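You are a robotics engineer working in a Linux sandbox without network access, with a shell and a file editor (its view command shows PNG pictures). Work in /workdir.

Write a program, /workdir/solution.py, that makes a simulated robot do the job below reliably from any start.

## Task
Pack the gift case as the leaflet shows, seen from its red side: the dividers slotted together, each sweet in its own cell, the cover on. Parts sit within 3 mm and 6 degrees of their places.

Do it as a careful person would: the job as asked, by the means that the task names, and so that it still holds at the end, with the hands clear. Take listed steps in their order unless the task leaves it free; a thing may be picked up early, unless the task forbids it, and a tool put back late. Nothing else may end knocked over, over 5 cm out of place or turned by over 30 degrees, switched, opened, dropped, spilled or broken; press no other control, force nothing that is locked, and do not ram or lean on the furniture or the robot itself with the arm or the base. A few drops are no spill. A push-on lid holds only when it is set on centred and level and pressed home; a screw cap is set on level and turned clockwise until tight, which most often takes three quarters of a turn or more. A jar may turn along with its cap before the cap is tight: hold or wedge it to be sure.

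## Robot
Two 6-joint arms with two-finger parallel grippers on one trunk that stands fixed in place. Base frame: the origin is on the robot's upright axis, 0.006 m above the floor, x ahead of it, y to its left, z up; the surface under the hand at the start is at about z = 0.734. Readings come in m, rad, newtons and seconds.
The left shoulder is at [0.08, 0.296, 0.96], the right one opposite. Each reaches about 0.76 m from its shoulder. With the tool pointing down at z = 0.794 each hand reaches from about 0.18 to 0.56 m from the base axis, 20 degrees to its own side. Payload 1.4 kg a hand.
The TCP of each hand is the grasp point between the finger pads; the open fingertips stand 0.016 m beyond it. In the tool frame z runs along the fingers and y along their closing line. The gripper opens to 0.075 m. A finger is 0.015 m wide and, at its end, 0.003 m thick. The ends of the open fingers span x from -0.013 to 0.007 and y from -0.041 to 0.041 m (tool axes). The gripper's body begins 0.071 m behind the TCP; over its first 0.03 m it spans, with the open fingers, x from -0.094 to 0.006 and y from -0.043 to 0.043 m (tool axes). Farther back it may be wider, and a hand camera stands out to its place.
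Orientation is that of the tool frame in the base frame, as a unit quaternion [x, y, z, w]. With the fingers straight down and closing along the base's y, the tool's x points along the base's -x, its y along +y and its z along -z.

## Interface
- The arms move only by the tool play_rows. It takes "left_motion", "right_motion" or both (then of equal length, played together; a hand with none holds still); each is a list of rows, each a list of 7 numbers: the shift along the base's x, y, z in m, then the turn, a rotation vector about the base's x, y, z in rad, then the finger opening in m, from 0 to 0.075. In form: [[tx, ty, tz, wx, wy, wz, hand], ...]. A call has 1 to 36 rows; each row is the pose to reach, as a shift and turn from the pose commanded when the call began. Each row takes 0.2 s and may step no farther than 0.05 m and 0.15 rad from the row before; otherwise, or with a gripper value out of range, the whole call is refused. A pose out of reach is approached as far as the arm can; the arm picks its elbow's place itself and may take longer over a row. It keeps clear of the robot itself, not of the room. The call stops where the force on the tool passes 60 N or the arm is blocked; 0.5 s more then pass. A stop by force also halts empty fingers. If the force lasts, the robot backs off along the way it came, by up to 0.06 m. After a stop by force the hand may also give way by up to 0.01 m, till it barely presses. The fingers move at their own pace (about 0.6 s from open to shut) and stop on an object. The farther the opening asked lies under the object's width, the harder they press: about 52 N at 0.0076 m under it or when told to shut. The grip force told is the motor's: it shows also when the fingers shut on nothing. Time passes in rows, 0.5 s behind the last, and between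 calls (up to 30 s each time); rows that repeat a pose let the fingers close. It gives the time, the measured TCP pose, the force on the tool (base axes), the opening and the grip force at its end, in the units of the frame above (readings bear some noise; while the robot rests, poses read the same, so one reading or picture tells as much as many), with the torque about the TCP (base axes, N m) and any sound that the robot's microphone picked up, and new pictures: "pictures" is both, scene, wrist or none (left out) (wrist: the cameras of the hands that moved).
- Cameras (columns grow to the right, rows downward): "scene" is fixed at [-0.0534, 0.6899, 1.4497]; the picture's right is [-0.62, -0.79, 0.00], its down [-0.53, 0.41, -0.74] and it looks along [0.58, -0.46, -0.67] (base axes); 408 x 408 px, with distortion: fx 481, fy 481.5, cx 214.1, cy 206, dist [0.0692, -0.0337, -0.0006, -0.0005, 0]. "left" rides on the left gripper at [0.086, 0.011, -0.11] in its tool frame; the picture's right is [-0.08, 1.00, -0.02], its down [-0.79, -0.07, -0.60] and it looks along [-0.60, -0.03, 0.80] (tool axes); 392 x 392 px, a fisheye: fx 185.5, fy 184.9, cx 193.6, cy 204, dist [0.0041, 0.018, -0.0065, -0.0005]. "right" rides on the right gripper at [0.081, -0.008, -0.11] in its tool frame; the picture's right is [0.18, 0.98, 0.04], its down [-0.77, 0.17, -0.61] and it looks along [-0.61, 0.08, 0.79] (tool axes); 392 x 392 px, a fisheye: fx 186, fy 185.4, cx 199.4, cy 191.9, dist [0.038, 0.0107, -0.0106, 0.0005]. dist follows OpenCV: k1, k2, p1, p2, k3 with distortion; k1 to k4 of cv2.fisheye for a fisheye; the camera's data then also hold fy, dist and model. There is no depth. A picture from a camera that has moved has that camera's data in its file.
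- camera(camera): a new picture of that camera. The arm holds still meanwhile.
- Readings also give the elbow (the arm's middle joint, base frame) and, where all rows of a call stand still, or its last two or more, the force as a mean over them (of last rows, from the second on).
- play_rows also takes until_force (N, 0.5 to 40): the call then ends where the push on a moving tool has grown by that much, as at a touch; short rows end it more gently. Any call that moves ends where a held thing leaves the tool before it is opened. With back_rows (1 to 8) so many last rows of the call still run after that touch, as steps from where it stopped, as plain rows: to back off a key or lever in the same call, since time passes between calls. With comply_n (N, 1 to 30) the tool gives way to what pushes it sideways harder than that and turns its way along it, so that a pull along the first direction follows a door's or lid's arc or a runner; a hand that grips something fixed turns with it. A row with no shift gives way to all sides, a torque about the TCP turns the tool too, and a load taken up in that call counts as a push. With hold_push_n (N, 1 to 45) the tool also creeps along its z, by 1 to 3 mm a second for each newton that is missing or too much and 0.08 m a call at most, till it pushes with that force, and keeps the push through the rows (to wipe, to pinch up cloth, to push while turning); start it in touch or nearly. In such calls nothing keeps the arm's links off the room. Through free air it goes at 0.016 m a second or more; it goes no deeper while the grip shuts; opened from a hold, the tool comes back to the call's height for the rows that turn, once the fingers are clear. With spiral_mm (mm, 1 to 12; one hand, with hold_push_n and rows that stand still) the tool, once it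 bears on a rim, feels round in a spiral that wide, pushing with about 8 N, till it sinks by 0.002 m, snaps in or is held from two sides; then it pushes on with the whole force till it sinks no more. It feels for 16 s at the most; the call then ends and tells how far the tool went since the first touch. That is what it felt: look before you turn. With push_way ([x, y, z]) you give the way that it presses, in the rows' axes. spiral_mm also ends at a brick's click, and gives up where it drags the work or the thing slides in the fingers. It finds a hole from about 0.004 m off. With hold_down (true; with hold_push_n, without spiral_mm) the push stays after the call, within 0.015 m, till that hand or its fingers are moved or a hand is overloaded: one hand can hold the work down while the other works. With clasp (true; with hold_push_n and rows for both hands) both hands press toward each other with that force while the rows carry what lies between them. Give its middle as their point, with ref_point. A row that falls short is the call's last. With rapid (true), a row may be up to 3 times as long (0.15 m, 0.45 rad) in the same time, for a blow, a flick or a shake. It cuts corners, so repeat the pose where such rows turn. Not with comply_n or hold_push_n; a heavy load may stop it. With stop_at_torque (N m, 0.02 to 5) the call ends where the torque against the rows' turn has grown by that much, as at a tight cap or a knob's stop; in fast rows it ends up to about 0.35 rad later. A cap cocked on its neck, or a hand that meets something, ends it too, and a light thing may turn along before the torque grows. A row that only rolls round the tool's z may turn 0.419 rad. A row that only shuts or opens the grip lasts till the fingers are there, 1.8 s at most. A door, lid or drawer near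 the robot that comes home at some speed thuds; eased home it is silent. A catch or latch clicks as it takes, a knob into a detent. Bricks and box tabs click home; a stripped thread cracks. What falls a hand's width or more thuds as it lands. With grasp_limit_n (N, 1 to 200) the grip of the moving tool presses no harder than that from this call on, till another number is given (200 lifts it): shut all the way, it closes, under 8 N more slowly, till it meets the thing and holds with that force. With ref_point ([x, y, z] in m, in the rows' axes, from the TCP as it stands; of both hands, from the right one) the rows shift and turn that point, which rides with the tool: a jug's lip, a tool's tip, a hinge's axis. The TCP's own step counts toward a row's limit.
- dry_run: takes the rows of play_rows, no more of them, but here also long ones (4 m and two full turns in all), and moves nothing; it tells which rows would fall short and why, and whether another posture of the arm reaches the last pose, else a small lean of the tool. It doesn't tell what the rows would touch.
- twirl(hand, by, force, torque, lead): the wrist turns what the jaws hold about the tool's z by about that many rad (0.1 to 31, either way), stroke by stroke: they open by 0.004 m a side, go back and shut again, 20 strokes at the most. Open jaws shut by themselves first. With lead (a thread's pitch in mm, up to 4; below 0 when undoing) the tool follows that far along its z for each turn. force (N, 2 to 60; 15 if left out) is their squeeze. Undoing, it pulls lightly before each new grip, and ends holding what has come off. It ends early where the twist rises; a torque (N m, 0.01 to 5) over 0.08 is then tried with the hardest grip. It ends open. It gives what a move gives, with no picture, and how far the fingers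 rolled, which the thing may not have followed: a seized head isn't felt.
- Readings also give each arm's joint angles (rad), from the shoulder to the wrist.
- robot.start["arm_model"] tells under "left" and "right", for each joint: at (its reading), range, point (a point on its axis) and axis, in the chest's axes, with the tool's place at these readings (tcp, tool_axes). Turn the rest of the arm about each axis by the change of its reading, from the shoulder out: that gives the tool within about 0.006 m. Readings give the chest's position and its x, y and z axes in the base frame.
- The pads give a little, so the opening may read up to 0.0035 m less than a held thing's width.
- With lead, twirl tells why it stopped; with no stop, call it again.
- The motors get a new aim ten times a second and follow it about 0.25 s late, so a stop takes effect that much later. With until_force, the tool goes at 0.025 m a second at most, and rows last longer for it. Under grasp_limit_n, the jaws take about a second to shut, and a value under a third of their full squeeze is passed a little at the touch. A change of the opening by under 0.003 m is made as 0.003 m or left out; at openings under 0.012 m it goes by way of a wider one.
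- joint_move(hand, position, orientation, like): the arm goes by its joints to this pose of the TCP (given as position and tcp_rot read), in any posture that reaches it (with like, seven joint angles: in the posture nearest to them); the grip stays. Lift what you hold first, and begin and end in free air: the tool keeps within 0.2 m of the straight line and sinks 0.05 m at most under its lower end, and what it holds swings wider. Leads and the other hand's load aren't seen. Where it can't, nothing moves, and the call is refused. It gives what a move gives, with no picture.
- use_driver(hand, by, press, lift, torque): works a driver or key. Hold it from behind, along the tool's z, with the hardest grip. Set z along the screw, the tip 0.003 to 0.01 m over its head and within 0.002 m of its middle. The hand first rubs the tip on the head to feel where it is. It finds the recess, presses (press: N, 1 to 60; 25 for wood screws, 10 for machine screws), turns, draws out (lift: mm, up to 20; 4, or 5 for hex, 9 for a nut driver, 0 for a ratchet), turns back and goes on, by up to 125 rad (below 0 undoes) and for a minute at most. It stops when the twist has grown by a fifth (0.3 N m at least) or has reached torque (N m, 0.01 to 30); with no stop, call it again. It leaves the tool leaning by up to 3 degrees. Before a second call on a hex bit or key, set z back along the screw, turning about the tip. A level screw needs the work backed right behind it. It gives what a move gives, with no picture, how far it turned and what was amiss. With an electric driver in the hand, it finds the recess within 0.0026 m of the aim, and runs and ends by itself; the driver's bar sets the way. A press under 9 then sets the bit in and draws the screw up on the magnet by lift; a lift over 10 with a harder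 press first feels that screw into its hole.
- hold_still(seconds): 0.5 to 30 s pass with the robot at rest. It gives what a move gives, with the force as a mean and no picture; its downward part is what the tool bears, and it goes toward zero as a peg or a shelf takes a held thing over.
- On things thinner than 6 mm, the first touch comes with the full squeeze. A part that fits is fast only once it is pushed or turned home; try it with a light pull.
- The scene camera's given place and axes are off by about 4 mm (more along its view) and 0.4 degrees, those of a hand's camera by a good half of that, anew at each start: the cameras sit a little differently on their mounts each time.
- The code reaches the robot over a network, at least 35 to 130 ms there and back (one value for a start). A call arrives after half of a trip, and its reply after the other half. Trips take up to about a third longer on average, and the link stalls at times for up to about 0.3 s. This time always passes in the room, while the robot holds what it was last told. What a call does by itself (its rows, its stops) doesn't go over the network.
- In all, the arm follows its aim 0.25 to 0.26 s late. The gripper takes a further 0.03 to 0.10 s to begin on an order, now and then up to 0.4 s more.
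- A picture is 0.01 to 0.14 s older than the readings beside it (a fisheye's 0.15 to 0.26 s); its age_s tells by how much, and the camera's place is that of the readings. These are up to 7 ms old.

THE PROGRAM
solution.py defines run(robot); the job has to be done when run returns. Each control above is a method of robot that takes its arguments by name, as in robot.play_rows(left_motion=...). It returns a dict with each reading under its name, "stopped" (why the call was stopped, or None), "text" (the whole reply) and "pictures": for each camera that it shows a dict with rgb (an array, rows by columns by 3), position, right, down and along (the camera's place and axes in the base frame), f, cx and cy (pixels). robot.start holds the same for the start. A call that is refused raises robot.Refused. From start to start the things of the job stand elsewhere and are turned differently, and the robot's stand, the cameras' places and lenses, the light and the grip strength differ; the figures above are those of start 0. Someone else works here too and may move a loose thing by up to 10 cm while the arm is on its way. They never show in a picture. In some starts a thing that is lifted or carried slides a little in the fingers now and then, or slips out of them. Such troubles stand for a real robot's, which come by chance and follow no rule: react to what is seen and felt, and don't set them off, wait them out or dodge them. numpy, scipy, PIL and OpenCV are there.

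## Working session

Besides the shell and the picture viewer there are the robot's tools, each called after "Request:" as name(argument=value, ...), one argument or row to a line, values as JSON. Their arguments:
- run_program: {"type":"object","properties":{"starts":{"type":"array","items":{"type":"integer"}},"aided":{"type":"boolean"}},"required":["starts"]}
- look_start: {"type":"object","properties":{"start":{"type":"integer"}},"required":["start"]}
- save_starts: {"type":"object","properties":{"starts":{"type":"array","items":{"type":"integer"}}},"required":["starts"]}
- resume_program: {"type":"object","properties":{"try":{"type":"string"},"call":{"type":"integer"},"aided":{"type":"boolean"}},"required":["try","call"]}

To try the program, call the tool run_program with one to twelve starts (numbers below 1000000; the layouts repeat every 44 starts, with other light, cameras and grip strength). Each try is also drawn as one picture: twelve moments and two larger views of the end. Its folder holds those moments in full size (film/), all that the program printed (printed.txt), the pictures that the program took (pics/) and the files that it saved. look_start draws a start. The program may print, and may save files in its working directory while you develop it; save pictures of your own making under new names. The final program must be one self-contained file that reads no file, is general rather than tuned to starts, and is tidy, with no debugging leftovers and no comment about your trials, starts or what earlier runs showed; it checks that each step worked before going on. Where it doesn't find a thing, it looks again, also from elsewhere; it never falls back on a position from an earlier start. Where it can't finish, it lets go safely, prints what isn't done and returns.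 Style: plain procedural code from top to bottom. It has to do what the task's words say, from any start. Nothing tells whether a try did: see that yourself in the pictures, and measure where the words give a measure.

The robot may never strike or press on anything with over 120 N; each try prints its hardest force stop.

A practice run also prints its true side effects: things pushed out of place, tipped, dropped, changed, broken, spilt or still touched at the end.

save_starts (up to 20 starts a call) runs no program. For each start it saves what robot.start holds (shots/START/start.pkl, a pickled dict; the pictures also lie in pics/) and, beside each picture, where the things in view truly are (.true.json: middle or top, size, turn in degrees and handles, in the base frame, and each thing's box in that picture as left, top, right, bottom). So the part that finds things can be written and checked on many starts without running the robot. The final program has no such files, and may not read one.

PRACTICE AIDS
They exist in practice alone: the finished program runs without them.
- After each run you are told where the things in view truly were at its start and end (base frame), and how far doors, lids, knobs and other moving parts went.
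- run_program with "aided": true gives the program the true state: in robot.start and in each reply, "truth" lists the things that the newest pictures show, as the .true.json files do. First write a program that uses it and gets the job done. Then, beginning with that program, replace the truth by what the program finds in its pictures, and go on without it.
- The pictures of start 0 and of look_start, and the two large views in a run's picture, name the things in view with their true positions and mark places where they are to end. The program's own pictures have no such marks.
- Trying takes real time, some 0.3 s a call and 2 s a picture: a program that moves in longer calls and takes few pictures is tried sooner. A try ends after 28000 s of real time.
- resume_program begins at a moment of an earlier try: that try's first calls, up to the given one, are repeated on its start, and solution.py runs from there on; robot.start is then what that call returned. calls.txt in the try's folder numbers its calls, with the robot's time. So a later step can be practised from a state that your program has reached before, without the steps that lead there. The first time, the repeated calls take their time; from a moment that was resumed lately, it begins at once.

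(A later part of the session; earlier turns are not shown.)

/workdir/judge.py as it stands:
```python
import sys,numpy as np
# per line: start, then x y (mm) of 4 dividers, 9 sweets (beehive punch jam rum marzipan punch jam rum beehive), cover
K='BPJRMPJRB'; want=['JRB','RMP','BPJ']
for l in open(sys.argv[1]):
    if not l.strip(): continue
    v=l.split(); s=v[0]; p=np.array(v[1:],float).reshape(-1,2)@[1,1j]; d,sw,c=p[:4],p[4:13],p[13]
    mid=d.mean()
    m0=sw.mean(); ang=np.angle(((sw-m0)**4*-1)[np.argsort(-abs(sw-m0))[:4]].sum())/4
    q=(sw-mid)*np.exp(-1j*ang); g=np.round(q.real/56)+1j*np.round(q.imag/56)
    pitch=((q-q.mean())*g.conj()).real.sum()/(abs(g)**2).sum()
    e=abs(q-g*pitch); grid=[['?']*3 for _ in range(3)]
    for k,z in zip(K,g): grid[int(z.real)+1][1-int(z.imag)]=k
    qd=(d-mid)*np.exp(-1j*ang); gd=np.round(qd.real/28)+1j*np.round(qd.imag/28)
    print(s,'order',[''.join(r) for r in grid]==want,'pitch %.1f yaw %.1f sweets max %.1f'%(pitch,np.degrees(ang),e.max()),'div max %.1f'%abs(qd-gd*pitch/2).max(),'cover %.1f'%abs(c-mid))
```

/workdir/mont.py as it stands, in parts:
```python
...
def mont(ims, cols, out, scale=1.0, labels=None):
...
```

View /workdir/v/a.png

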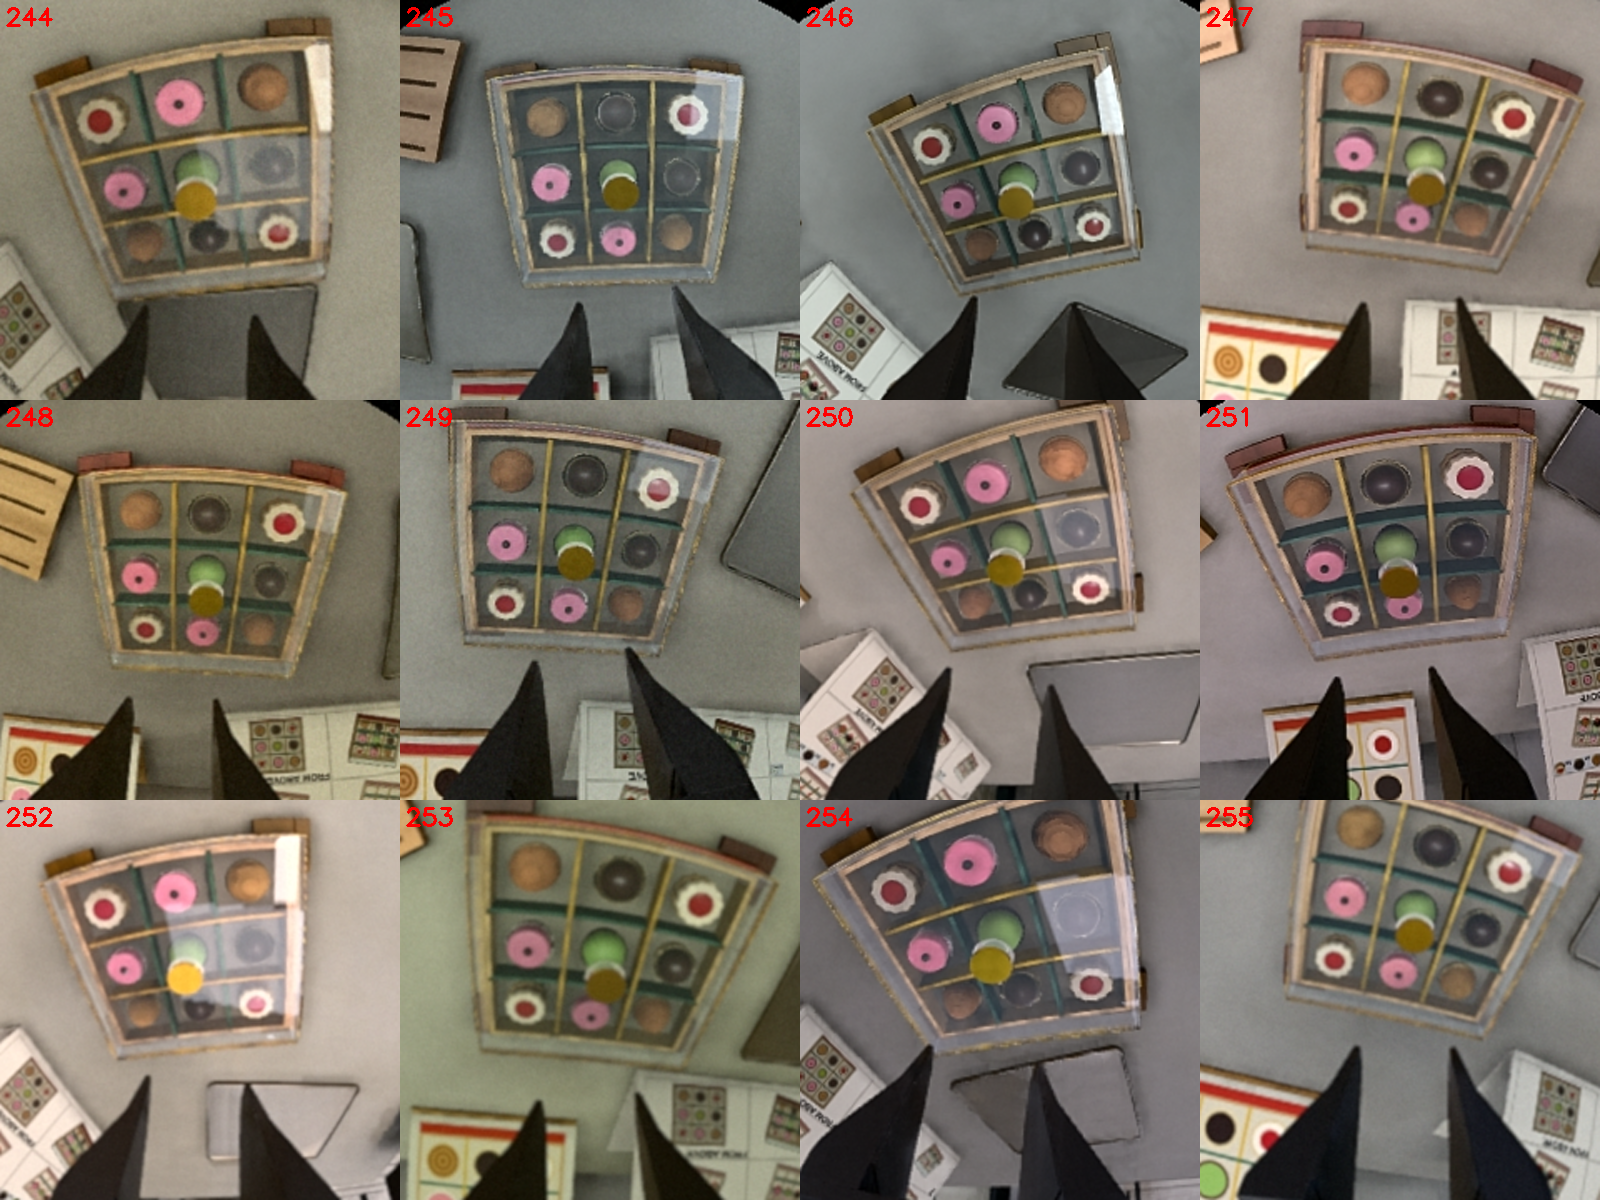

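Request:
run_program(
  starts=[256,257,258,259,260,261,262,263,321,324,327,315],
)

```text
start 256: the program ran to its end; ended at 1446 s after 864 calls; force stops 0; side effects: none; picture: runs/066_start256/film.png
truly, at the start (base frame, m): green divider middle [0.414, -0.208, 0.752], turned -93.0 degrees; gold divider middle [0.472, -0.212, 0.752], turned -93.0 degrees; green divider middle [0.443, -0.21, 0.752], turned -93.0 degrees; gold divider middle [0.501, -0.213, 0.752], turned -93.0 degrees; beehive sweet middle [0.532, 0.439, 0.755], turned 33.0 degrees; punch cake middle [0.64, 0.411, 0.753], turned -130.0 degrees; jam biscuit middle [0.471, 0.44, 0.751], turned 179.0 degrees; rum ball middle [0.636, 0.33, 0.754], turned 112.0 degrees; marzipan dome middle [0.454, 0.296, 0.754], turned -180.0 degrees; punch cake middle [0.559, 0.256, 0.753], turned -107.0 degrees; jam biscuit middle [0.458, 0.362, 0.751], turned -166.0 degrees; rum ball middle [0.615, 0.247, 0.754], turned -63.0 degrees; beehive sweet middle [0.547, 0.334, 0.755], turned 171.0 degrees; clear cover middle [0.653, -0.279, 0.759], turned -76.0 degrees; divider rack middle [0.457, -0.211, 0.742], turned -93.0 degrees; gift case middle [0.598, 0.049, 0.749], turned -94.0 degrees
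truly, at the end (base frame, m): green divider middle [0.625, 0.047, 0.751], turned 86.0 degrees; gold divider middle [0.601, 0.077, 0.751], turned 175.0 degrees; green divider middle [0.571, 0.052, 0.751], turned -94.0 degrees; gold divider middle [0.596, 0.023, 0.751], turned 174.0 degrees; beehive sweet middle [0.656, 0.099, 0.755], turned 17.0 degrees; punch cake middle [0.594, -0.005, 0.754], turned -174.0 degrees; jam biscuit middle [0.649, -0.009, 0.752], turned 126.0 degrees; rum ball middle [0.545, 0.053, 0.755], turned 60.0 degrees; marzipan dome middle [0.598, 0.05, 0.755], turned 151.0 degrees; punch cake middle [0.652, 0.046, 0.754], turned -123.0 degrees; jam biscuit middle [0.549, 0.109, 0.752], turned 142.0 degrees; rum ball middle [0.602, 0.104, 0.755], turned -56.0 degrees; beehive sweet middle [0.54, 0.0, 0.756], turned 118.0 degrees; clear cover middle [0.599, 0.049, 0.777], turned -4.0 degrees; divider rack middle [0.456, -0.211, 0.742], turned -94.0 degrees; sweets tray middle [0.547, 0.345, 0.74], turned -92.0 degrees

start 257: the program ran to its end; ended at 1447 s after 856 calls; force stops 0; side effects: none; picture: runs/066_start257/film.png
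truly, at the start (base frame, m): green divider middle [0.403, -0.26, 0.759], turned -91.0 degrees; gold divider middle [0.466, -0.261, 0.759], turned -91.0 degrees; green divider middle [0.435, -0.26, 0.759], turned -91.0 degrees; gold divider middle [0.498, -0.261, 0.759], turned -91.0 degrees; beehive sweet middle [0.535, 0.341, 0.762], turned 110.0 degrees; punch cake middle [0.576, 0.194, 0.76], turned 67.0 degrees; jam biscuit middle [0.602, 0.253, 0.758], turned -23.0 degrees; rum ball middle [0.444, 0.206, 0.762], turned -77.0 degrees; marzipan dome middle [0.438, 0.352, 0.761], turned 122.0 degrees; punch cake middle [0.448, 0.256, 0.76], turned -38.0 degrees; jam biscuit middle [0.609, 0.335, 0.758], turned -56.0 degrees; rum ball middle [0.508, 0.207, 0.762], turned 31.0 degrees; beehive sweet middle [0.541, 0.26, 0.762], turned -14.0 degrees; clear cover middle [0.663, -0.311, 0.767], turned -114.0 degrees; divider rack middle [0.45, -0.261, 0.749], turned -91.0 degrees; gift case middle [0.566, -0.034, 0.756], turned -93.0 degrees
truly, at the end (base frame, m): green divider middle [0.596, -0.036, 0.758], turned 87.0 degrees; gold divider middle [0.568, -0.005, 0.758], turned 176.0 degrees; green divider middle [0.537, -0.032, 0.758], turned 87.0 degrees; gold divider middle [0.565, -0.063, 0.758], turned 176.0 degrees; beehive sweet middle [0.628, 0.022, 0.763], turned 102.0 degrees; punch cake middle [0.564, -0.093, 0.762], turned 23.0 degrees; jam biscuit middle [0.623, -0.096, 0.76], turned -70.0 degrees; rum ball middle [0.571, 0.024, 0.763], turned -92.0 degrees; marzipan dome middle [0.567, -0.033, 0.762], turned 114.0 degrees; punch cake middle [0.626, -0.037, 0.762], turned -109.0 degrees; jam biscuit middle [0.51, 0.029, 0.76], turned -87.0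 degrees; rum ball middle [0.509, -0.03, 0.763], turned 8.0 degrees; beehive sweet middle [0.503, -0.09, 0.763], turned -44.0 degrees; clear cover middle [0.567, -0.034, 0.787], turned -93.0 degrees; divider rack middle [0.45, -0.261, 0.749], turned -91.0 degrees; sweets tray middle [0.524, 0.274, 0.746], turned -88.0 degrees

start 258: the program ran to its end; ended at 1347 s after 754 calls; force stops 0; side effects: none; picture: runs/066_start258/film.png
truly, at the start (base frame, m): green divider middle [0.385, -0.24, 0.748], turned -98.0 degrees; gold divider middle [0.448, -0.249, 0.748], turned -98.0 degrees; green divider middle [0.416, -0.244, 0.748], turned -98.0 degrees; gold divider middle [0.479, -0.253, 0.748], turned -98.0 degrees; beehive sweet middle [0.45, 0.323, 0.75], turned -116.0 degrees; punch cake middle [0.522, 0.316, 0.749], turned -114.0 degrees; jam biscuit middle [0.37, 0.297, 0.747], turned 165.0 degrees; rum ball middle [0.501, 0.254, 0.75], turned 71.0 degrees; marzipan dome middle [0.449, 0.175, 0.749], turned -178.0 degrees; punch cake middle [0.395, 0.231, 0.749], turned -84.0 degrees; jam biscuit middle [0.392, 0.179, 0.747], turned -90.0 degrees; rum ball middle [0.509, 0.199, 0.75], turned 49.0 degrees; beehive sweet middle [0.455, 0.23, 0.75], turned -141.0 degrees; clear cover middle [0.659, -0.273, 0.756], turned -169.0 degrees; sweets tray middle [0.451, 0.248, 0.735], turned -86.0 degrees; divider rack middle [0.432, -0.247, 0.737], turned -98.0 degrees
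truly, at the end (base frame, m): green divider middle [0.541, -0.003, 0.747], turned 93.0 degrees; gold divider middle [0.51, 0.025, 0.747], turned -177.0 degrees; green divider middle [0.482, -0.006, 0.747], turned -87.0 degrees; gold divider middle [0.513, -0.035, 0.747], turned -177.0 degrees; beehive sweet middle [0.57, 0.058, 0.752], turned -146.0 degrees; punch cake middle [0.516, -0.065, 0.751], turned -151.0 degrees; jam biscuit middle [0.449, 0.05, 0.748], turned 166.0 degrees; rum ball middle [0.509, 0.054, 0.752], turned 63.0 degrees; marzipan dome middle [0.512, -0.005, 0.751], turned 153.0 degrees; punch cake middle [0.571, -0.003, 0.751], turned -132.0 degrees; jam biscuit middle [0.575, -0.061, 0.748], turned -121.0 degrees; rum ball middle [0.452, -0.008, 0.752], turned 64.0 degrees; beehive sweet middle [0.457, -0.067, 0.752], turned -178.0 degrees; clear cover middle [0.511, -0.005, 0.776], turned -177.0 degrees; divider rack middle [0.432, -0.247, 0.737], turned -98.0 degrees; sweets tray middle [0.451, 0.248, 0.735], turned -86.0 degrees

start 259: the program ran to its end; ended at 1628 s after 861 calls; force stops 0; side effects: none; picture: runs/066_start259/film.png
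truly, at the start (base frame, m): green divider middle [0.463, -0.28, 0.762], turned -99.0 degrees; gold divider middle [0.52, -0.289, 0.762], turned -99.0 degrees; green divider middle [0.492, -0.285, 0.762], turned -99.0 degrees; gold divider middle [0.549, -0.294, 0.762], turned -99.0 degrees; beehive sweet middle [0.518, 0.259, 0.766], turned 172.0 degrees; punch cake middle [0.467, 0.272, 0.764], turned 155.0 degrees; jam biscuit middle [0.598, 0.26, 0.762], turned -145.0 degrees; rum ball middle [0.58, 0.191, 0.765], turned 2.0 degrees; marzipan dome middle [0.475, 0.13, 0.765], turned 32.0 degrees; punch cake middle [0.449, 0.219, 0.764], turned -13.0 degrees; jam biscuit middle [0.535, 0.155, 0.762], turned 80.0 degrees; rum ball middle [0.58, 0.141, 0.765], turned -152.0 degrees; beehive sweet middle [0.51, 0.204, 0.766], turned 54.0 degrees; clear cover middle [0.703, -0.351, 0.77], turned 18.0 degrees; gift case middle [0.551, -0.04, 0.76], turned -89.0 degrees; divider rack middle [0.506, -0.287, 0.753], turned -99.0 degrees
truly, at the end (base frame, m): green divider middle [0.579, -0.039, 0.761], turned 92.0 degrees; gold divider middle [0.551, -0.012, 0.761], turned -179.0 degrees; green divider middle [0.524, -0.04, 0.761], turned 92.0 degrees; gold divider middle [0.552, -0.066, 0.761], turned -179.0 degrees; beehive sweet middle [0.498, -0.095, 0.766], turned 134.0 degrees; punch cake middle [0.554, -0.094, 0.765], turned 125.0 degrees; jam biscuit middle [0.495, 0.013, 0.763], turned 170.0 degrees; rum ball middle [0.55, 0.014, 0.766], turned -35.0 degrees; marzipan dome middle [0.552, -0.041, 0.765], turned 24.0 degrees; punch cake middle [0.607, -0.039, 0.765], turned -68.0 degrees; jam biscuit middle [0.608, -0.094, 0.763], turned 44.0 degrees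; rum ball middle [0.497, -0.04, 0.766], turned 179.0 degrees; beehive sweet middle [0.604, 0.016, 0.766], turned 32.0 degrees; clear cover middle [0.55, -0.039, 0.788], turned 91.0 degrees; divider rack middle [0.505, -0.287, 0.753], turned -99.0 degrees; sweets tray middle [0.527, 0.201, 0.751], turned -89.0 degrees

start 260: the program ran to its end; ended at 1301 s after 716 calls; force stops 0; side effects: none; picture: runs/066_start260/film.png
truly, at the start (base frame, m): green divider middle [0.417, -0.296, 0.749], turned -104.0 degrees; gold divider middle [0.478, -0.31, 0.749], turned -104.0 degrees; green divider middle [0.448, -0.303, 0.749], turned -104.0 degrees; gold divider middle [0.508, -0.318, 0.749], turned -104.0 degrees; beehive sweet middle [0.467, 0.238, 0.752], turned 68.0 degrees; punch cake middle [0.52, 0.114, 0.75], turned 47.0 degrees; jam biscuit middle [0.409, 0.258, 0.748], turned -131.0 degrees; rum ball middle [0.533, 0.183, 0.751], turned 74.0 degrees; marzipan dome middle [0.461, 0.112, 0.751], turned 140.0 degrees; punch cake middle [0.398, 0.202, 0.75], turned 107.0 degrees; jam biscuit middle [0.393, 0.134, 0.748], turned 115.0 degrees; rum ball middle [0.547, 0.273, 0.751], turned -164.0 degrees; beehive sweet middle [0.461, 0.165, 0.752], turned -118.0 degrees; clear cover middle [0.679, -0.362, 0.757], turned -91.0 degrees; divider rack middle [0.463, -0.307, 0.739], turned -104.0 degrees; sweets tray middle [0.469, 0.186, 0.736], turned -87.0 degrees
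truly, at the end (base frame, m): green divider middle [0.582, -0.088, 0.748], turned 87.0 degrees; gold divider middle [0.555, -0.058, 0.748], turned 177.0 degrees; green divider middle [0.524, -0.085, 0.748], turned -93.0 degrees; gold divider middle [0.551, -0.116, 0.748], turned 177.0 degrees; beehive sweet middle [0.492, -0.142, 0.753], turned 30.0 degrees; punch cake middle [0.55, -0.145, 0.751], turned 3.0 degrees; jam biscuit middle [0.498, -0.026, 0.749], turned -161.0 degrees; rum ball middle [0.557, -0.029, 0.752], turned 60.0 degrees; marzipan dome middle [0.552, -0.088, 0.752], turned 127.0 degrees; punch cake middle [0.61, -0.09, 0.751], turned 46.0 degrees; jam biscuit middle [0.608, -0.148, 0.749], turned 70.0 degrees; rum ball middle [0.494, -0.083, 0.752], turned 158.0 degrees; beehive sweet middle [0.615, -0.033, 0.753], turned 174.0 degrees; clear cover middle [0.552, -0.087, 0.776], turned -93.0 degrees; divider rack middle [0.462, -0.307, 0.739], turned -104.0 degrees; sweets tray middle [0.469, 0.186, 0.736], turned -87.0 degrees

start 261: the program ran to its end; ended at 1434 s after 910 calls; force stops 0; side effects: none; picture: runs/066_start261/film.png
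truly, at the start (base frame, m): green divider middle [0.447, -0.228, 0.749], turned -93.0 degrees; gold divider middle [0.504, -0.231, 0.749], turned -93.0 degrees; green divider middle [0.476, -0.229, 0.749], turned -93.0 degrees; gold divider middle [0.533, -0.233, 0.749], turned -93.0 degrees; beehive sweet middle [0.433, 0.346, 0.752], turned 59.0 degrees; punch cake middle [0.448, 0.229, 0.75], turned 116.0 degrees; jam biscuit middle [0.391, 0.377, 0.748], turned 164.0 degrees; rum ball middle [0.468, 0.271, 0.751], turned -155.0 degrees; marzipan dome middle [0.384, 0.242, 0.751], turned 122.0 degrees; punch cake middle [0.364, 0.324, 0.75], turned 155.0 degrees; jam biscuit middle [0.327, 0.235, 0.748], turned 107.0 degrees; rum ball middle [0.484, 0.315, 0.751], turned 36.0 degrees; beehive sweet middle [0.413, 0.298, 0.752], turned -91.0 degrees; clear cover middle [0.672, -0.284, 0.756], turned -82.0 degrees; gift case middle [0.509, 0.02, 0.747], turned -87.0 degrees; divider rack middle [0.49, -0.23, 0.739], turned -93.0 degrees
truly, at the end (base frame, m): green divider middle [0.536, 0.021, 0.748], turned 93.0 degrees; gold divider middle [0.507, 0.046, 0.748], turned -177.0 degrees; green divider middle [0.483, 0.018, 0.748], turned -87.0 degrees; gold divider middle [0.51, -0.007, 0.748], turned -177.0 degrees; beehive sweet middle [0.459, -0.036, 0.753], turned 6.0 degrees; punch cake middle [0.563, 0.023, 0.751], turned 58.0 degrees; jam biscuit middle [0.454, 0.07, 0.749], turned 104.0 degrees; rum ball middle [0.456, 0.017, 0.752], turned 168.0 degrees; marzipan dome middle [0.508, 0.02, 0.752], turned 84.0 degrees; punch cake middle [0.512, -0.034, 0.751], turned 110.0 degrees; jam biscuit middle [0.565, -0.031, 0.749], turned 78.0 degrees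; rum ball middle [0.506, 0.072, 0.752], turned -38.0 degrees; beehive sweet middle [0.559, 0.075, 0.753], turned -136.0 degrees; clear cover middle [0.51, 0.019, 0.774], turned -87.0 degrees; sweets tray middle [0.42, 0.292, 0.737], turned -108.0 degrees; divider rack middle [0.488, -0.23, 0.739], turned -93.0 degrees

start 262: the program ran to its end; ended at 1548 s after 900 calls; force stops 0; side effects: none; picture: runs/066_start262/film.png
truly, at the start (base frame, m): green divider middle [0.416, -0.302, 0.762], turned -98.0 degrees; gold divider middle [0.479, -0.311, 0.762], turned -98.0 degrees; green divider middle [0.447, -0.306, 0.762], turned -98.0 degrees; gold divider middle [0.511, -0.316, 0.762], turned -98.0 degrees; beehive sweet middle [0.53, 0.248, 0.765], turned 32.0 degrees; punch cake middle [0.599, 0.141, 0.764], turned 69.0 degrees; jam biscuit middle [0.452, 0.252, 0.761], turned -143.0 degrees; rum ball middle [0.544, 0.111, 0.765], turned -23.0 degrees; marzipan dome middle [0.583, 0.266, 0.764], turned -53.0 degrees; punch cake middle [0.467, 0.193, 0.764], turned 24.0 degrees; jam biscuit middle [0.541, 0.169, 0.761], turned 84.0 degrees; rum ball middle [0.599, 0.211, 0.765], turned 159.0 degrees; beehive sweet middle [0.471, 0.113, 0.765], turned -133.0 degrees; clear cover middle [0.653, -0.322, 0.77], turned -95.0 degrees; divider rack middle [0.463, -0.309, 0.751], turned -98.0 degrees; sweets tray middle [0.529, 0.184, 0.749], turned -78.0 degrees
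truly, at the end (base frame, m): green divider middle [0.556, -0.078, 0.761], turned 90.0 degrees; gold divider middle [0.525, -0.107, 0.761], turned 180.0 degrees; green divider middle [0.496, -0.078, 0.761], turned -91.0 degrees; gold divider middle [0.526, -0.049, 0.761], turned 180.0 degrees; beehive sweet middle [0.464, -0.138, 0.766], turned -5.0 degrees; punch cake middle [0.525, -0.138, 0.765], turned 30.0 degrees; jam biscuit middle [0.466, -0.019, 0.763], turned 180.0 degrees; rum ball middle [0.527, -0.021, 0.766], turned -38.0 degrees; marzipan dome middle [0.526, -0.08, 0.765], turned -90.0 degrees; punch cake middle [0.586, -0.08, 0.765], turned -28.0 degrees; jam biscuit middle [0.586, -0.138, 0.763], turned 16.0 degrees; rum ball middle [0.467, -0.079, 0.766], turned 127.0 degrees; beehive sweet middle [0.587, -0.02, 0.766], turned -147.0 degrees; clear cover middle [0.526, -0.078, 0.79], turned -90.0 degrees; divider rack middle [0.474, -0.311, 0.752], turned -97.0 degrees

start 263: the program ran to its end; ended at 1237 s after 681 calls; force stops 0; side effects: none; picture: runs/066_start263/film.png
truly, at the start (base frame, m): green divider middle [0.352, -0.218, 0.747], turned -77.0 degrees; gold divider middle [0.408, -0.205, 0.746], turned -77.0 degrees; green divider middle [0.38, -0.212, 0.747], turned -77.0 degrees; gold divider middle [0.435, -0.199, 0.746], turned -77.0 degrees; beehive sweet middle [0.368, 0.274, 0.749], turned -19.0 degrees; punch cake middle [0.49, 0.295, 0.748], turned -80.0 degrees; jam biscuit middle [0.453, 0.234, 0.746], turned -66.0 degrees; rum ball middle [0.452, 0.355, 0.749], turned 90.0 degrees; marzipan dome middle [0.425, 0.305, 0.748], turned 127.0 degrees; punch cake middle [0.372, 0.387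, 0.748], turned -168.0 degrees; jam biscuit middle [0.373, 0.212, 0.746], turned -85.0 degrees; rum ball middle [0.421, 0.39, 0.749], turned -6.0 degrees; beehive sweet middle [0.301, 0.31, 0.749], turned -119.0 degrees; clear cover middle [0.63, -0.222, 0.754], turned -101.0 degrees; sweets tray middle [0.411, 0.309, 0.735], turned -56.0 degrees; divider rack middle [0.394, -0.209, 0.737], turned -77.0 degrees
truly, at the end (base frame, m): green divider middle [0.54, 0.035, 0.746], turned -90.0 degrees; gold divider middle [0.514, 0.061, 0.745], turned 0.0 degrees; green divider middle [0.487, 0.035, 0.746], turned -90.0 degrees; gold divider middle [0.513, 0.008, 0.745], turned -180.0 degrees; beehive sweet middle [0.568, 0.089, 0.75], turned -56.0 degrees; punch cake middle [0.513, -0.018, 0.749], turned -124.0 degrees; jam biscuit middle [0.46, 0.089, 0.747], turned -103.0 degrees; rum ball middle [0.514, 0.088, 0.75], turned 52.0 degrees; marzipan dome middle [0.514, 0.035, 0.749], turned 83.0 degrees; punch cake middle [0.567, 0.036, 0.749], turned 131.0 degrees; jam biscuit middle [0.567, -0.018, 0.747], turned -108.0 degrees; rum ball middle [0.46, 0.035, 0.75], turned -66.0 degrees; beehive sweet middle [0.459, -0.017, 0.75], turned 143.0 degrees; clear cover middle [0.514, 0.034, 0.772], turned -90.0 degrees; sweets tray middle [0.411, 0.309, 0.735], turned -56.0 degrees; divider rack middle [0.394, -0.209, 0.737], turned -77.0 degrees

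start 321: the program ran to its end; ended at 1114 s after 602 calls; force stops 0; side effects: none; picture: runs/066_start321/film.png
truly, at the start (base frame, m): green divider middle [0.348, -0.204, 0.753], turned -81.0 degrees; gold divider middle [0.411, -0.195, 0.753], turned -81.0 degrees; green divider middle [0.38, -0.2, 0.753], turned -81.0 degrees; gold divider middle [0.442, -0.19, 0.753], turned -81.0 degrees; beehive sweet middle [0.359, 0.371, 0.756], turned -24.0 degrees; punch cake middle [0.506, 0.266, 0.754], turned -22.0 degrees; jam biscuit middle [0.352, 0.425, 0.752], turned 172.0 degrees; rum ball middle [0.504, 0.371, 0.755], turned -128.0 degrees; marzipan dome middle [0.485, 0.429, 0.755], turned -153.0 degrees; punch cake middle [0.433, 0.264, 0.754], turned 72.0 degrees; jam biscuit middle [0.365, 0.281, 0.752], turned 166.0 degrees; rum ball middle [0.439, 0.407, 0.755], turned 94.0 degrees; beehive sweet middle [0.427, 0.336, 0.756], turned -115.0 degrees; clear cover middle [0.61, -0.142, 0.761], turned -79.0 degrees; divider rack middle [0.395, -0.197, 0.742], turned -81.0 degrees; gift case middle [0.505, 0.074, 0.75], turned -87.0 degrees
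truly, at the end (base frame, m): green divider middle [0.535, 0.076, 0.752], turned -87.0 degrees; gold divider middle [0.504, 0.104, 0.752], turned 4.0 degrees; green divider middle [0.476, 0.073, 0.752], turned -87.0 degrees; gold divider middle [0.507, 0.045, 0.752], turned -176.0 degrees; beehive sweet middle [0.45, 0.013, 0.757], turned -77.0 degrees; punch cake middle [0.564, 0.077, 0.755], turned -51.0 degrees; jam biscuit middle [0.443, 0.13, 0.753], turned 150.0 degrees; rum ball middle [0.447, 0.071, 0.756], turned -136.0 degrees; marzipan dome middle [0.505, 0.075, 0.756], turned -168.0 degrees; punch cake middle [0.509, 0.016, 0.755], turned 33.0 degrees; jam biscuit middle [0.567, 0.019, 0.753], turned 144.0 degrees; rum ball middle [0.503, 0.133, 0.756], turned 79.0 degrees; beehive sweet middle [0.561, 0.136, 0.757], turned -160.0 degrees; clear cover middle [0.506, 0.076, 0.781], turned -87.0 degrees; sweets tray middle [0.43, 0.355, 0.74], turned -93.0 degrees; divider rack middle [0.398, -0.197, 0.742], turned -80.0 degrees

start 324: the program ran to its end; ended at 1320 s after 756 calls; force stops 0; side effects: none; picture: runs/066_start324/film.png
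truly, at the start (base frame, m): green divider middle [0.301, -0.204, 0.75], turned -96.0 degrees; gold divider middle [0.361, -0.21, 0.75], turned -96.0 degrees; green divider middle [0.331, -0.207, 0.75], turned -96.0 degrees; gold divider middle [0.39, -0.212, 0.75], turned -96.0 degrees; beehive sweet middle [0.42, 0.403, 0.753], turned 17.0 degrees; punch cake middle [0.435, 0.283, 0.751], turned 60.0 degrees; jam biscuit middle [0.366, 0.408, 0.749], turned 9.0 degrees; rum ball middle [0.359, 0.264, 0.752], turned 25.0 degrees; marzipan dome middle [0.507, 0.241, 0.752], turned 111.0 degrees; punch cake middle [0.363, 0.346, 0.751], turned 147.0 degrees; jam biscuit middle [0.425, 0.342, 0.749], turned 96.0 degrees; rum ball middle [0.483, 0.376, 0.752], turned -142.0 degrees; beehive sweet middle [0.489, 0.32, 0.753], turned 28.0 degrees; clear cover middle [0.628, -0.275, 0.758], turned -79.0 degrees; divider rack middle [0.346, -0.208, 0.74], turned -96.0 degrees; sweets tray middle [0.431, 0.326, 0.738], turned -88.0 degrees
truly, at the end (base frame, m): green divider middle [0.544, 0.03, 0.749], turned -93.0 degrees; gold divider middle [0.518, 0.06, 0.749], turned -4.0 degrees; green divider middle [0.488, 0.034, 0.749], turned -93.0 degrees; gold divider middle [0.515, 0.004, 0.749], turned 176.0 degrees; beehive sweet middle [0.576, 0.084, 0.754], turned -35.0 degrees; punch cake middle [0.572, 0.029, 0.753], turned 23.0 degrees; jam biscuit middle [0.464, 0.091, 0.751], turned -6.0 degrees; rum ball middle [0.52, 0.087, 0.754], turned -1.0 degrees; marzipan dome middle [0.517, 0.032, 0.753], turned 81.0 degrees; punch cake middle [0.514, -0.023, 0.753], turned 94.0 degrees; jam biscuit middle [0.569, -0.025, 0.751], turned 58.0 degrees; rum ball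 middle [0.461, 0.035, 0.754], turned 175.0 degrees; beehive sweet middle [0.458, -0.02, 0.754], turned -17.0 degrees; clear cover middle [0.516, 0.031, 0.776], turned -3.0 degrees; sweets tray middle [0.431, 0.326, 0.738], turned -88.0 degrees; divider rack middle [0.346, -0.208, 0.74], turned -96.0 degrees

start 327: the program ran to its end; ended at 2031 s after 848 calls; force stops 0; side effects: none; picture: runs/066_start327/film.png
truly, at the start (base frame, m): green divider middle [0.343, -0.287, 0.766], turned -119.0 degrees; gold divider middle [0.398, -0.318, 0.766], turned -119.0 degrees; green divider middle [0.371, -0.302, 0.766], turned -119.0 degrees; gold divider middle [0.426, -0.333, 0.766], turned -119.0 degrees; beehive sweet middle [0.542, 0.154, 0.769], turned -74.0 degrees; punch cake middle [0.57, 0.261, 0.767], turned 129.0 degrees; jam biscuit middle [0.419, 0.327, 0.765], turned 53.0 degrees; rum ball middle [0.554, 0.307, 0.768], turned 139.0 degrees; marzipan dome middle [0.475, 0.25, 0.768], turned 39.0 degrees; punch cake middle [0.412, 0.259, 0.767], turned 23.0 degrees; jam biscuit middle [0.443, 0.162, 0.765], turned 113.0 degrees; rum ball middle [0.491, 0.338, 0.768], turned -111.0 degrees; beehive sweet middle [0.492, 0.151, 0.769], turned 38.0 degrees; clear cover middle [0.637, -0.335, 0.774], turned -118.0 degrees; gift case middle [0.516, -0.046, 0.763], turned -86.0 degrees; divider rack middle [0.385, -0.31, 0.755], turned -119.0 degrees
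truly, at the end (base frame, m): green divider middle [0.537, -0.042, 0.765], turned 89.0 degrees; gold divider middle [0.398, -0.317, 0.766], turned -119.0 degrees; green divider middle [0.486, -0.048, 0.765], turned -86.0 degrees; gold divider middle [0.426, -0.333, 0.766], turned -119.0 degrees; beehive sweet middle [0.542, 0.154, 0.769], turned -74.0 degrees; punch cake middle [0.57, 0.261, 0.767], turned 129.0 degrees; jam biscuit middle [0.419, 0.327, 0.765], turned 53.0 degrees; rum ball middle [0.554, 0.307, 0.768], turned 139.0 degrees; marzipan dome middle [0.475, 0.25, 0.768], turned 39.0 degrees; punch cake middle [0.412, 0.259, 0.767], turned 23.0 degrees; jam biscuit middle [0.443, 0.162, 0.765], turned 113.0 degrees; rum ball middle [0.491, 0.338, 0.768], turned -111.0 degrees; beehive sweet middle [0.492, 0.151, 0.769], turned 38.0 degrees; clear cover middle [0.637, -0.335, 0.774], turned -118.0 degrees; divider rack middle [0.384, -0.31, 0.755], turned -119.0 degrees; sweets tray middle [0.494, 0.244, 0.753], turned -91.0 degrees
Stopped: a divider could not be found, reached or slotted in. Not done: green divider, gold divider, gold divider, back row of sweets, middle row of sweets, front row of sweets, last check of the packing, cover.

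start 315: the program ran to its end; ended at 1307 s after 805 calls; force stops 0; side effects: none; picture: runs/066_start315/film.png
truly, at the start (base frame, m): green divider middle [0.435, -0.165, 0.751], turned -74.0 degrees; gold divider middle [0.496, -0.147, 0.751], turned -74.0 degrees; green divider middle [0.465, -0.156, 0.751], turned -74.0 degrees; gold divider middle [0.527, -0.138, 0.751], turned -74.0 degrees; beehive sweet middle [0.589, 0.484, 0.754], turned 118.0 degrees; punch cake middle [0.565, 0.293, 0.753], turned 136.0 degrees; jam biscuit middle [0.485, 0.36, 0.75], turned -79.0 degrees; rum ball middle [0.609, 0.339, 0.754], turned -34.0 degrees; marzipan dome middle [0.52, 0.496, 0.753], turned -108.0 degrees; punch cake middle [0.47, 0.451, 0.753], turned 14.0 degrees; jam biscuit middle [0.44, 0.407, 0.75], turned 146.0 degrees; rum ball middle [0.637, 0.391, 0.754], turned -64.0 degrees; beehive sweet middle [0.543, 0.386, 0.754], turned 44.0 degrees; clear cover middle [0.75, -0.217, 0.759], turned -78.0 degrees; divider rack middle [0.481, -0.152, 0.741], turned -74.0 degrees; sweets tray middle [0.543, 0.402, 0.738], turned -129.0 degrees
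truly, at the end (base frame, m): green divider middle [0.613, 0.102, 0.75], turned -87.0 degrees; gold divider middle [0.582, 0.13, 0.75], turned 3.0 degrees; green divider middle [0.553, 0.099, 0.75], turned -87.0 degrees; gold divider middle [0.585, 0.07, 0.75], turned 3.0 degrees; beehive sweet middle [0.639, 0.163, 0.755], turned 96.0 degrees; punch cake middle [0.644, 0.104, 0.754], turned 136.0 degrees; jam biscuit middle [0.645, 0.043, 0.752], turned -86.0 degrees; rum ball middle [0.58, 0.159, 0.755], turned -49.0 degrees; marzipan dome middle [0.583, 0.1, 0.754], turned -161.0 degrees; punch cake middle [0.586, 0.04, 0.754], turned -9.0 degrees; jam biscuit middle [0.522, 0.157, 0.752], turned 131.0 degrees; rum ball middle [0.524, 0.097, 0.755], turned -77.0 degrees; beehive sweet middle [0.528, 0.037, 0.756], turned -21.0 degrees; clear cover middle [0.584, 0.101, 0.78], turned -87.0 degrees; sweets tray middle [0.543, 0.402, 0.738], turned -129.0 degrees
```

```bash
cd /workdir && cat > r066.txt <<'EOF'
256 625 47 601 77 571 52 596 23 656 99 594 -5 649 -9 545 53 598 50 652 46 549 109 602 104 540 0 599 49
257 596 -36 568 -5 537 -32 565 -63 628 22 564 -93 623 -96 571 24 567 -33 626 -37 510 29 509 -30 503 -90 567 -34
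258 541 -3 510 25 482 -6 513 -35 570 58 516 -65 449 50 509 54 512 -5 571 -3 575 -61 452 -8 457 -67 511 -5
259 579 -39 551 -12 524 -40 552 -66 498 -95 554 -94 495 13 550 14 552 -41 607 -39 608 -94 497 -40 604 16 550 -39
260 582 -88 555 -58 524 -85 551 -116 492 -142 550 -145 498 -26 557 -29 552 -88 610 -90 608 -148 494 -83 615 -33 552 -87
261 536 21 507 46 483 18 510 -7 459 -36 563 23 454 70 456 17 508 20 512 -34 565 -31 506 72 559 75 510 19
262 556 -78 525 -107 496 -78 526 -49 464 -138 525 -138 466 -19 527 -21 526 -80 586 -80 586 -138 467 -79 587 -20 526 -78
263 540 35 514 61 487 35 513 8 568 89 513 -18 460 89 514 88 514 35 567 36 567 -18 460 35 459 -17 514 34
321 535 76 504 104 476 73 507 45 450 13 564 77 443 130 447 71 505 75 509 16 567 19 503 133 561 136 506 76
324 544 30 518 60 488 34 515 4 576 84 572 29 464 91 520 87 517 32 514 -23 569 -25 461 35 458 -20 516 31
315 613 102 582 130 553 99 585 70 639 163 644 104 645 43 580 159 583 100 586 40 522 157 524 97 528 37 584 101
EOF
python3 judge.py r066.txt; ls runs/066_start327/pics | grep png | tr '\n' ' '; head -c 600 runs/066_start327/calls.txt; cat mont.py; cat ends.py
```

```text
256 order True pitch 54.2 yaw -4.6 sweets max 1.4 div max 0.6 cover 1.1
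257 order True pitch 59.2 yaw -3.0 sweets max 1.8 div max 0.5 cover 0.5
258 order True pitch 59.5 yaw 3.2 sweets max 2.5 div max 0.6 cover 0.6
259 order True pitch 54.6 yaw 1.4 sweets max 1.8 div max 0.6 cover 1.5
260 order True pitch 58.1 yaw -3.2 sweets max 1.6 div max 0.5 cover 1.0
261 order True pitch 53.1 yaw 2.8 sweets max 1.3 div max 0.7 cover 1.1
262 order True pitch 59.7 yaw -0.5 sweets max 2.8 div max 1.0 cover 0.2
263 order True pitch 53.5 yaw -0.4 sweets max 1.6 div max 0.6 cover 0.9
321 order True pitch 58.7 yaw 3.1 sweets max 0.8 div max 0.2 cover 1.6
324 order True pitch 55.4 yaw -3.2 sweets max 1.6 div max 0.7 cover 1.0
315 order True pitch 59.5 yaw 2.9 sweets max 1.5 div max 0.6 cover 1.1
000_left.png 000_right.png 000_scene.png 004_left.png 006_left.png 009_right.png 011_right.png 014_right.png 016_left.png 020_left.png 023_left.png 026_left.png 032_right.png 034_right.png 037_right.png 039_right.png 042_right.png 044_right.png 047_right.png 052_right.png 058_right.png 080_right.png 082_right.png 085_right.png 087_right.png 090_right.png 092_right.png 096_right.png 102_right.png 119_right.png 124_left.png 126_left.png 143_right.png 145_right.png 147_right.png 161_right.png 165_left.png 168_left.png 186_right.png 188_right.png 190_right.png 202_right.png 204_right.png 206_right.png 209_right.png 211_right.png 215_right.png 220_right.png 240_right.png 242_right.png 244_right.png 254_right.png 257_left.png 260_left.png 272_right.png 274_right.png 276_right.png 289_right.png 292_left.png 294_left.png 306_right.png 309_right.png 311_right.png 313_right.png 315_right.png 319_right.png 324_right.png 344_right.png 346_right.png 348_right.png 358_right.png 361_left.png 364_left.png 376_right.png 379_right.png 381_right.png 390_right.png 393_left.png 396_left.png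 409_right.png 411_right.png 414_right.png 416_right.png 418_right.png 422_right.png 427_right.png 444_right.png 446_right.png 448_right.png 457_right.png 462_left.png 464_left.png 476_right.png 478_right.png 480_right.png 490_right.png 493_left.png 495_left.png 507_right.png 509_right.png 511_right.png 513_right.png 515_right.png 519_right.png 524_right.png 539_right.png 541_right.png 543_right.png 553_right.png 556_left.png 559_left.png 575_right.png 577_right.png 579_right.png 589_right.png 592_left.png 594_left.png 605_right.png 607_right.png 609_right.png 612_right.png 614_right.png 620_right.png 625_right.png 642_right.png 644_right.png 646_right.png 656_right.png 660_left.png 662_left.png 673_right.png 675_right.png 677_right.png 687_right.png 690_left.png 692_left.png 708_right.png 710_right.png 713_right.png 715_right.png 717_right.png 724_right.png 729_right.png 743_right.png 745_right.png 747_right.png 761_right.png 764_left.png 766_left.png 779_right.png 781_right.png 783_right.png 794_right.png 797_left.png 799_left.png 810_right.png 812_right.png 814_right.png 816_right.png 818_right.png 823_right.png 828_right.png 843_right.png 845_right.png 847_right.png 859_right.png 862_left.png 864_left.png 881_right.png 883_right.png 885_right.png 895_right.png 898_left.png 900_left.png 911_right.png 1 4.4 s play_rows
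2 7.4 s play_rows
3 7.4 s camera
4 9.9 s play_rows
5 9.9 s camera
6 15.8 s play_rows
7 15.9 s camera
8 19.3 s play_rows
9 19.4 s camera
10 21.8 s play_rows
11 21.9 s camera
12 25.3 s play_rows
13 25.4 s camera
14 30.1 s play_rows
15 32.7 s play_rows
16 32.8 s camera
17 36.9 s play_rows
18 37.0 s camera
19 43.7 s play_rows
20 43.9 s camera
21 49.0 s play_rows
22 53.6 s play_rows
23 59.8 s play_rows
24 59.9 s camera
25 63.9 s play_rows
26 64.0 s camera
27 70.3 s play_rows
28 70.4 s camera
29 74.5 s play_rows
30 74.5 s camera
31 82.5 s play_rows
32 82.6 s camera
33 86.8 s play_rimport sys, cv2, numpy as np
def mont(ims, cols, out, scale=1.0, labels=None):
    ims=[cv2.resize(i,None,fx=scale,fy=scale,interpolation=cv2.INTER_CUBIC if scale>1 else cv2.INTER_AREA) for i in ims]
    h=max(i.shape[0] for i in ims); w=max(i.shape[1] for i in ims)
    rows=(len(ims)+cols-1)//cols
    M=np.zeros((rows*h,cols*w,3),np.uint8)
    for k,i in enumerate(ims):
        if i.ndim==2: i=cv2.cvtColor(i,cv2.COLOR_GRAY2BGR)
        r,c=divmod(k,cols); M[r*h:r*h+i.shape[0],c*w:c*w+i.shape[1]]=i
        if labels: cv2.putText(M,str(labels[k]),(c*w+3,r*h+15),0,0.5,(0,255,255),1)
    cv2.imwrite(out,M)
if __name__=='__main__':
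    out=sys.argv[1]; cols=int(sys.argv[2]); sc=float(sys.argv[3]); fs=sys.argv[4:]
    mont([cv2.imread(f) for f in fs],cols,out,sc,[f.replace('shots/','').replace('/pics/','/')[-24:] for f in fs])
import sys,glob,cv2,numpy as np
ims=[]
for d in sorted(glob.glob('runs/'+sys.argv[1]+'_*')):
    f=sorted(glob.glob(d+'/pics/*.png'),key=lambda f:int(f.split('/')[-1].split('_')[0]))[-2]
    im=cv2.resize(cv2.imread(f)[10:250,76:316],(400,400),interpolation=cv2.INTER_CUBIC); cv2.putText(im,d.split('start')[1],(5,25),0,0.8,(0,0,255),2); ims.append(im)
while len(ims)%4: ims.append(0*ims[0])
cv2.imwrite('v/a.png',np.vstack([np.hstack(ims[i:i+4]) for i in range(0,len(ims),4)]))
```

View /workdir/runs/066_start327/film.png

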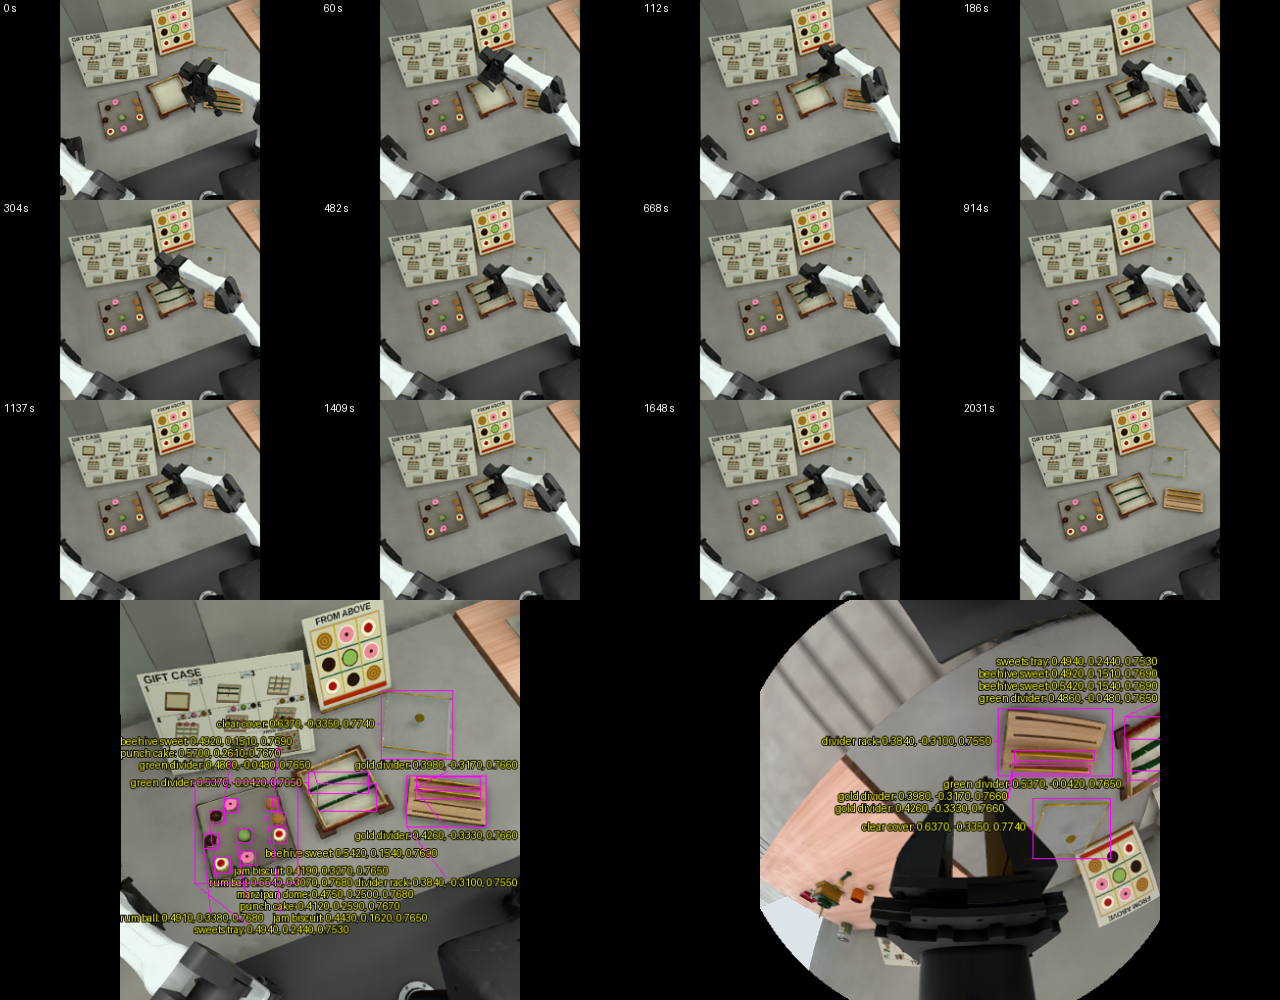

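```bash
cd /workdir && cat > crop.py <<'EOF'
import sys,glob,cv2
from mont import mont
d=glob.glob('runs/'+sys.argv[1]+'*')[0]; cols=int(sys.argv[2]); sc=float(sys.argv[3])
fs=[glob.glob(f'{d}/pics/{int(k):03d}_*.png')[0] for k in sys.argv[4:]]
mont([cv2.imread(f)[10:290,46:346] for f in fs],cols,'v/a.png',sc,[f.split('/')[-1] for f in fs])
EOF
python3 crop.py 066_start327 4 1.3 80 82 119 124 126 143 145 147 161 165 168 186 188 190 202 204
```

```text
(no output)
```

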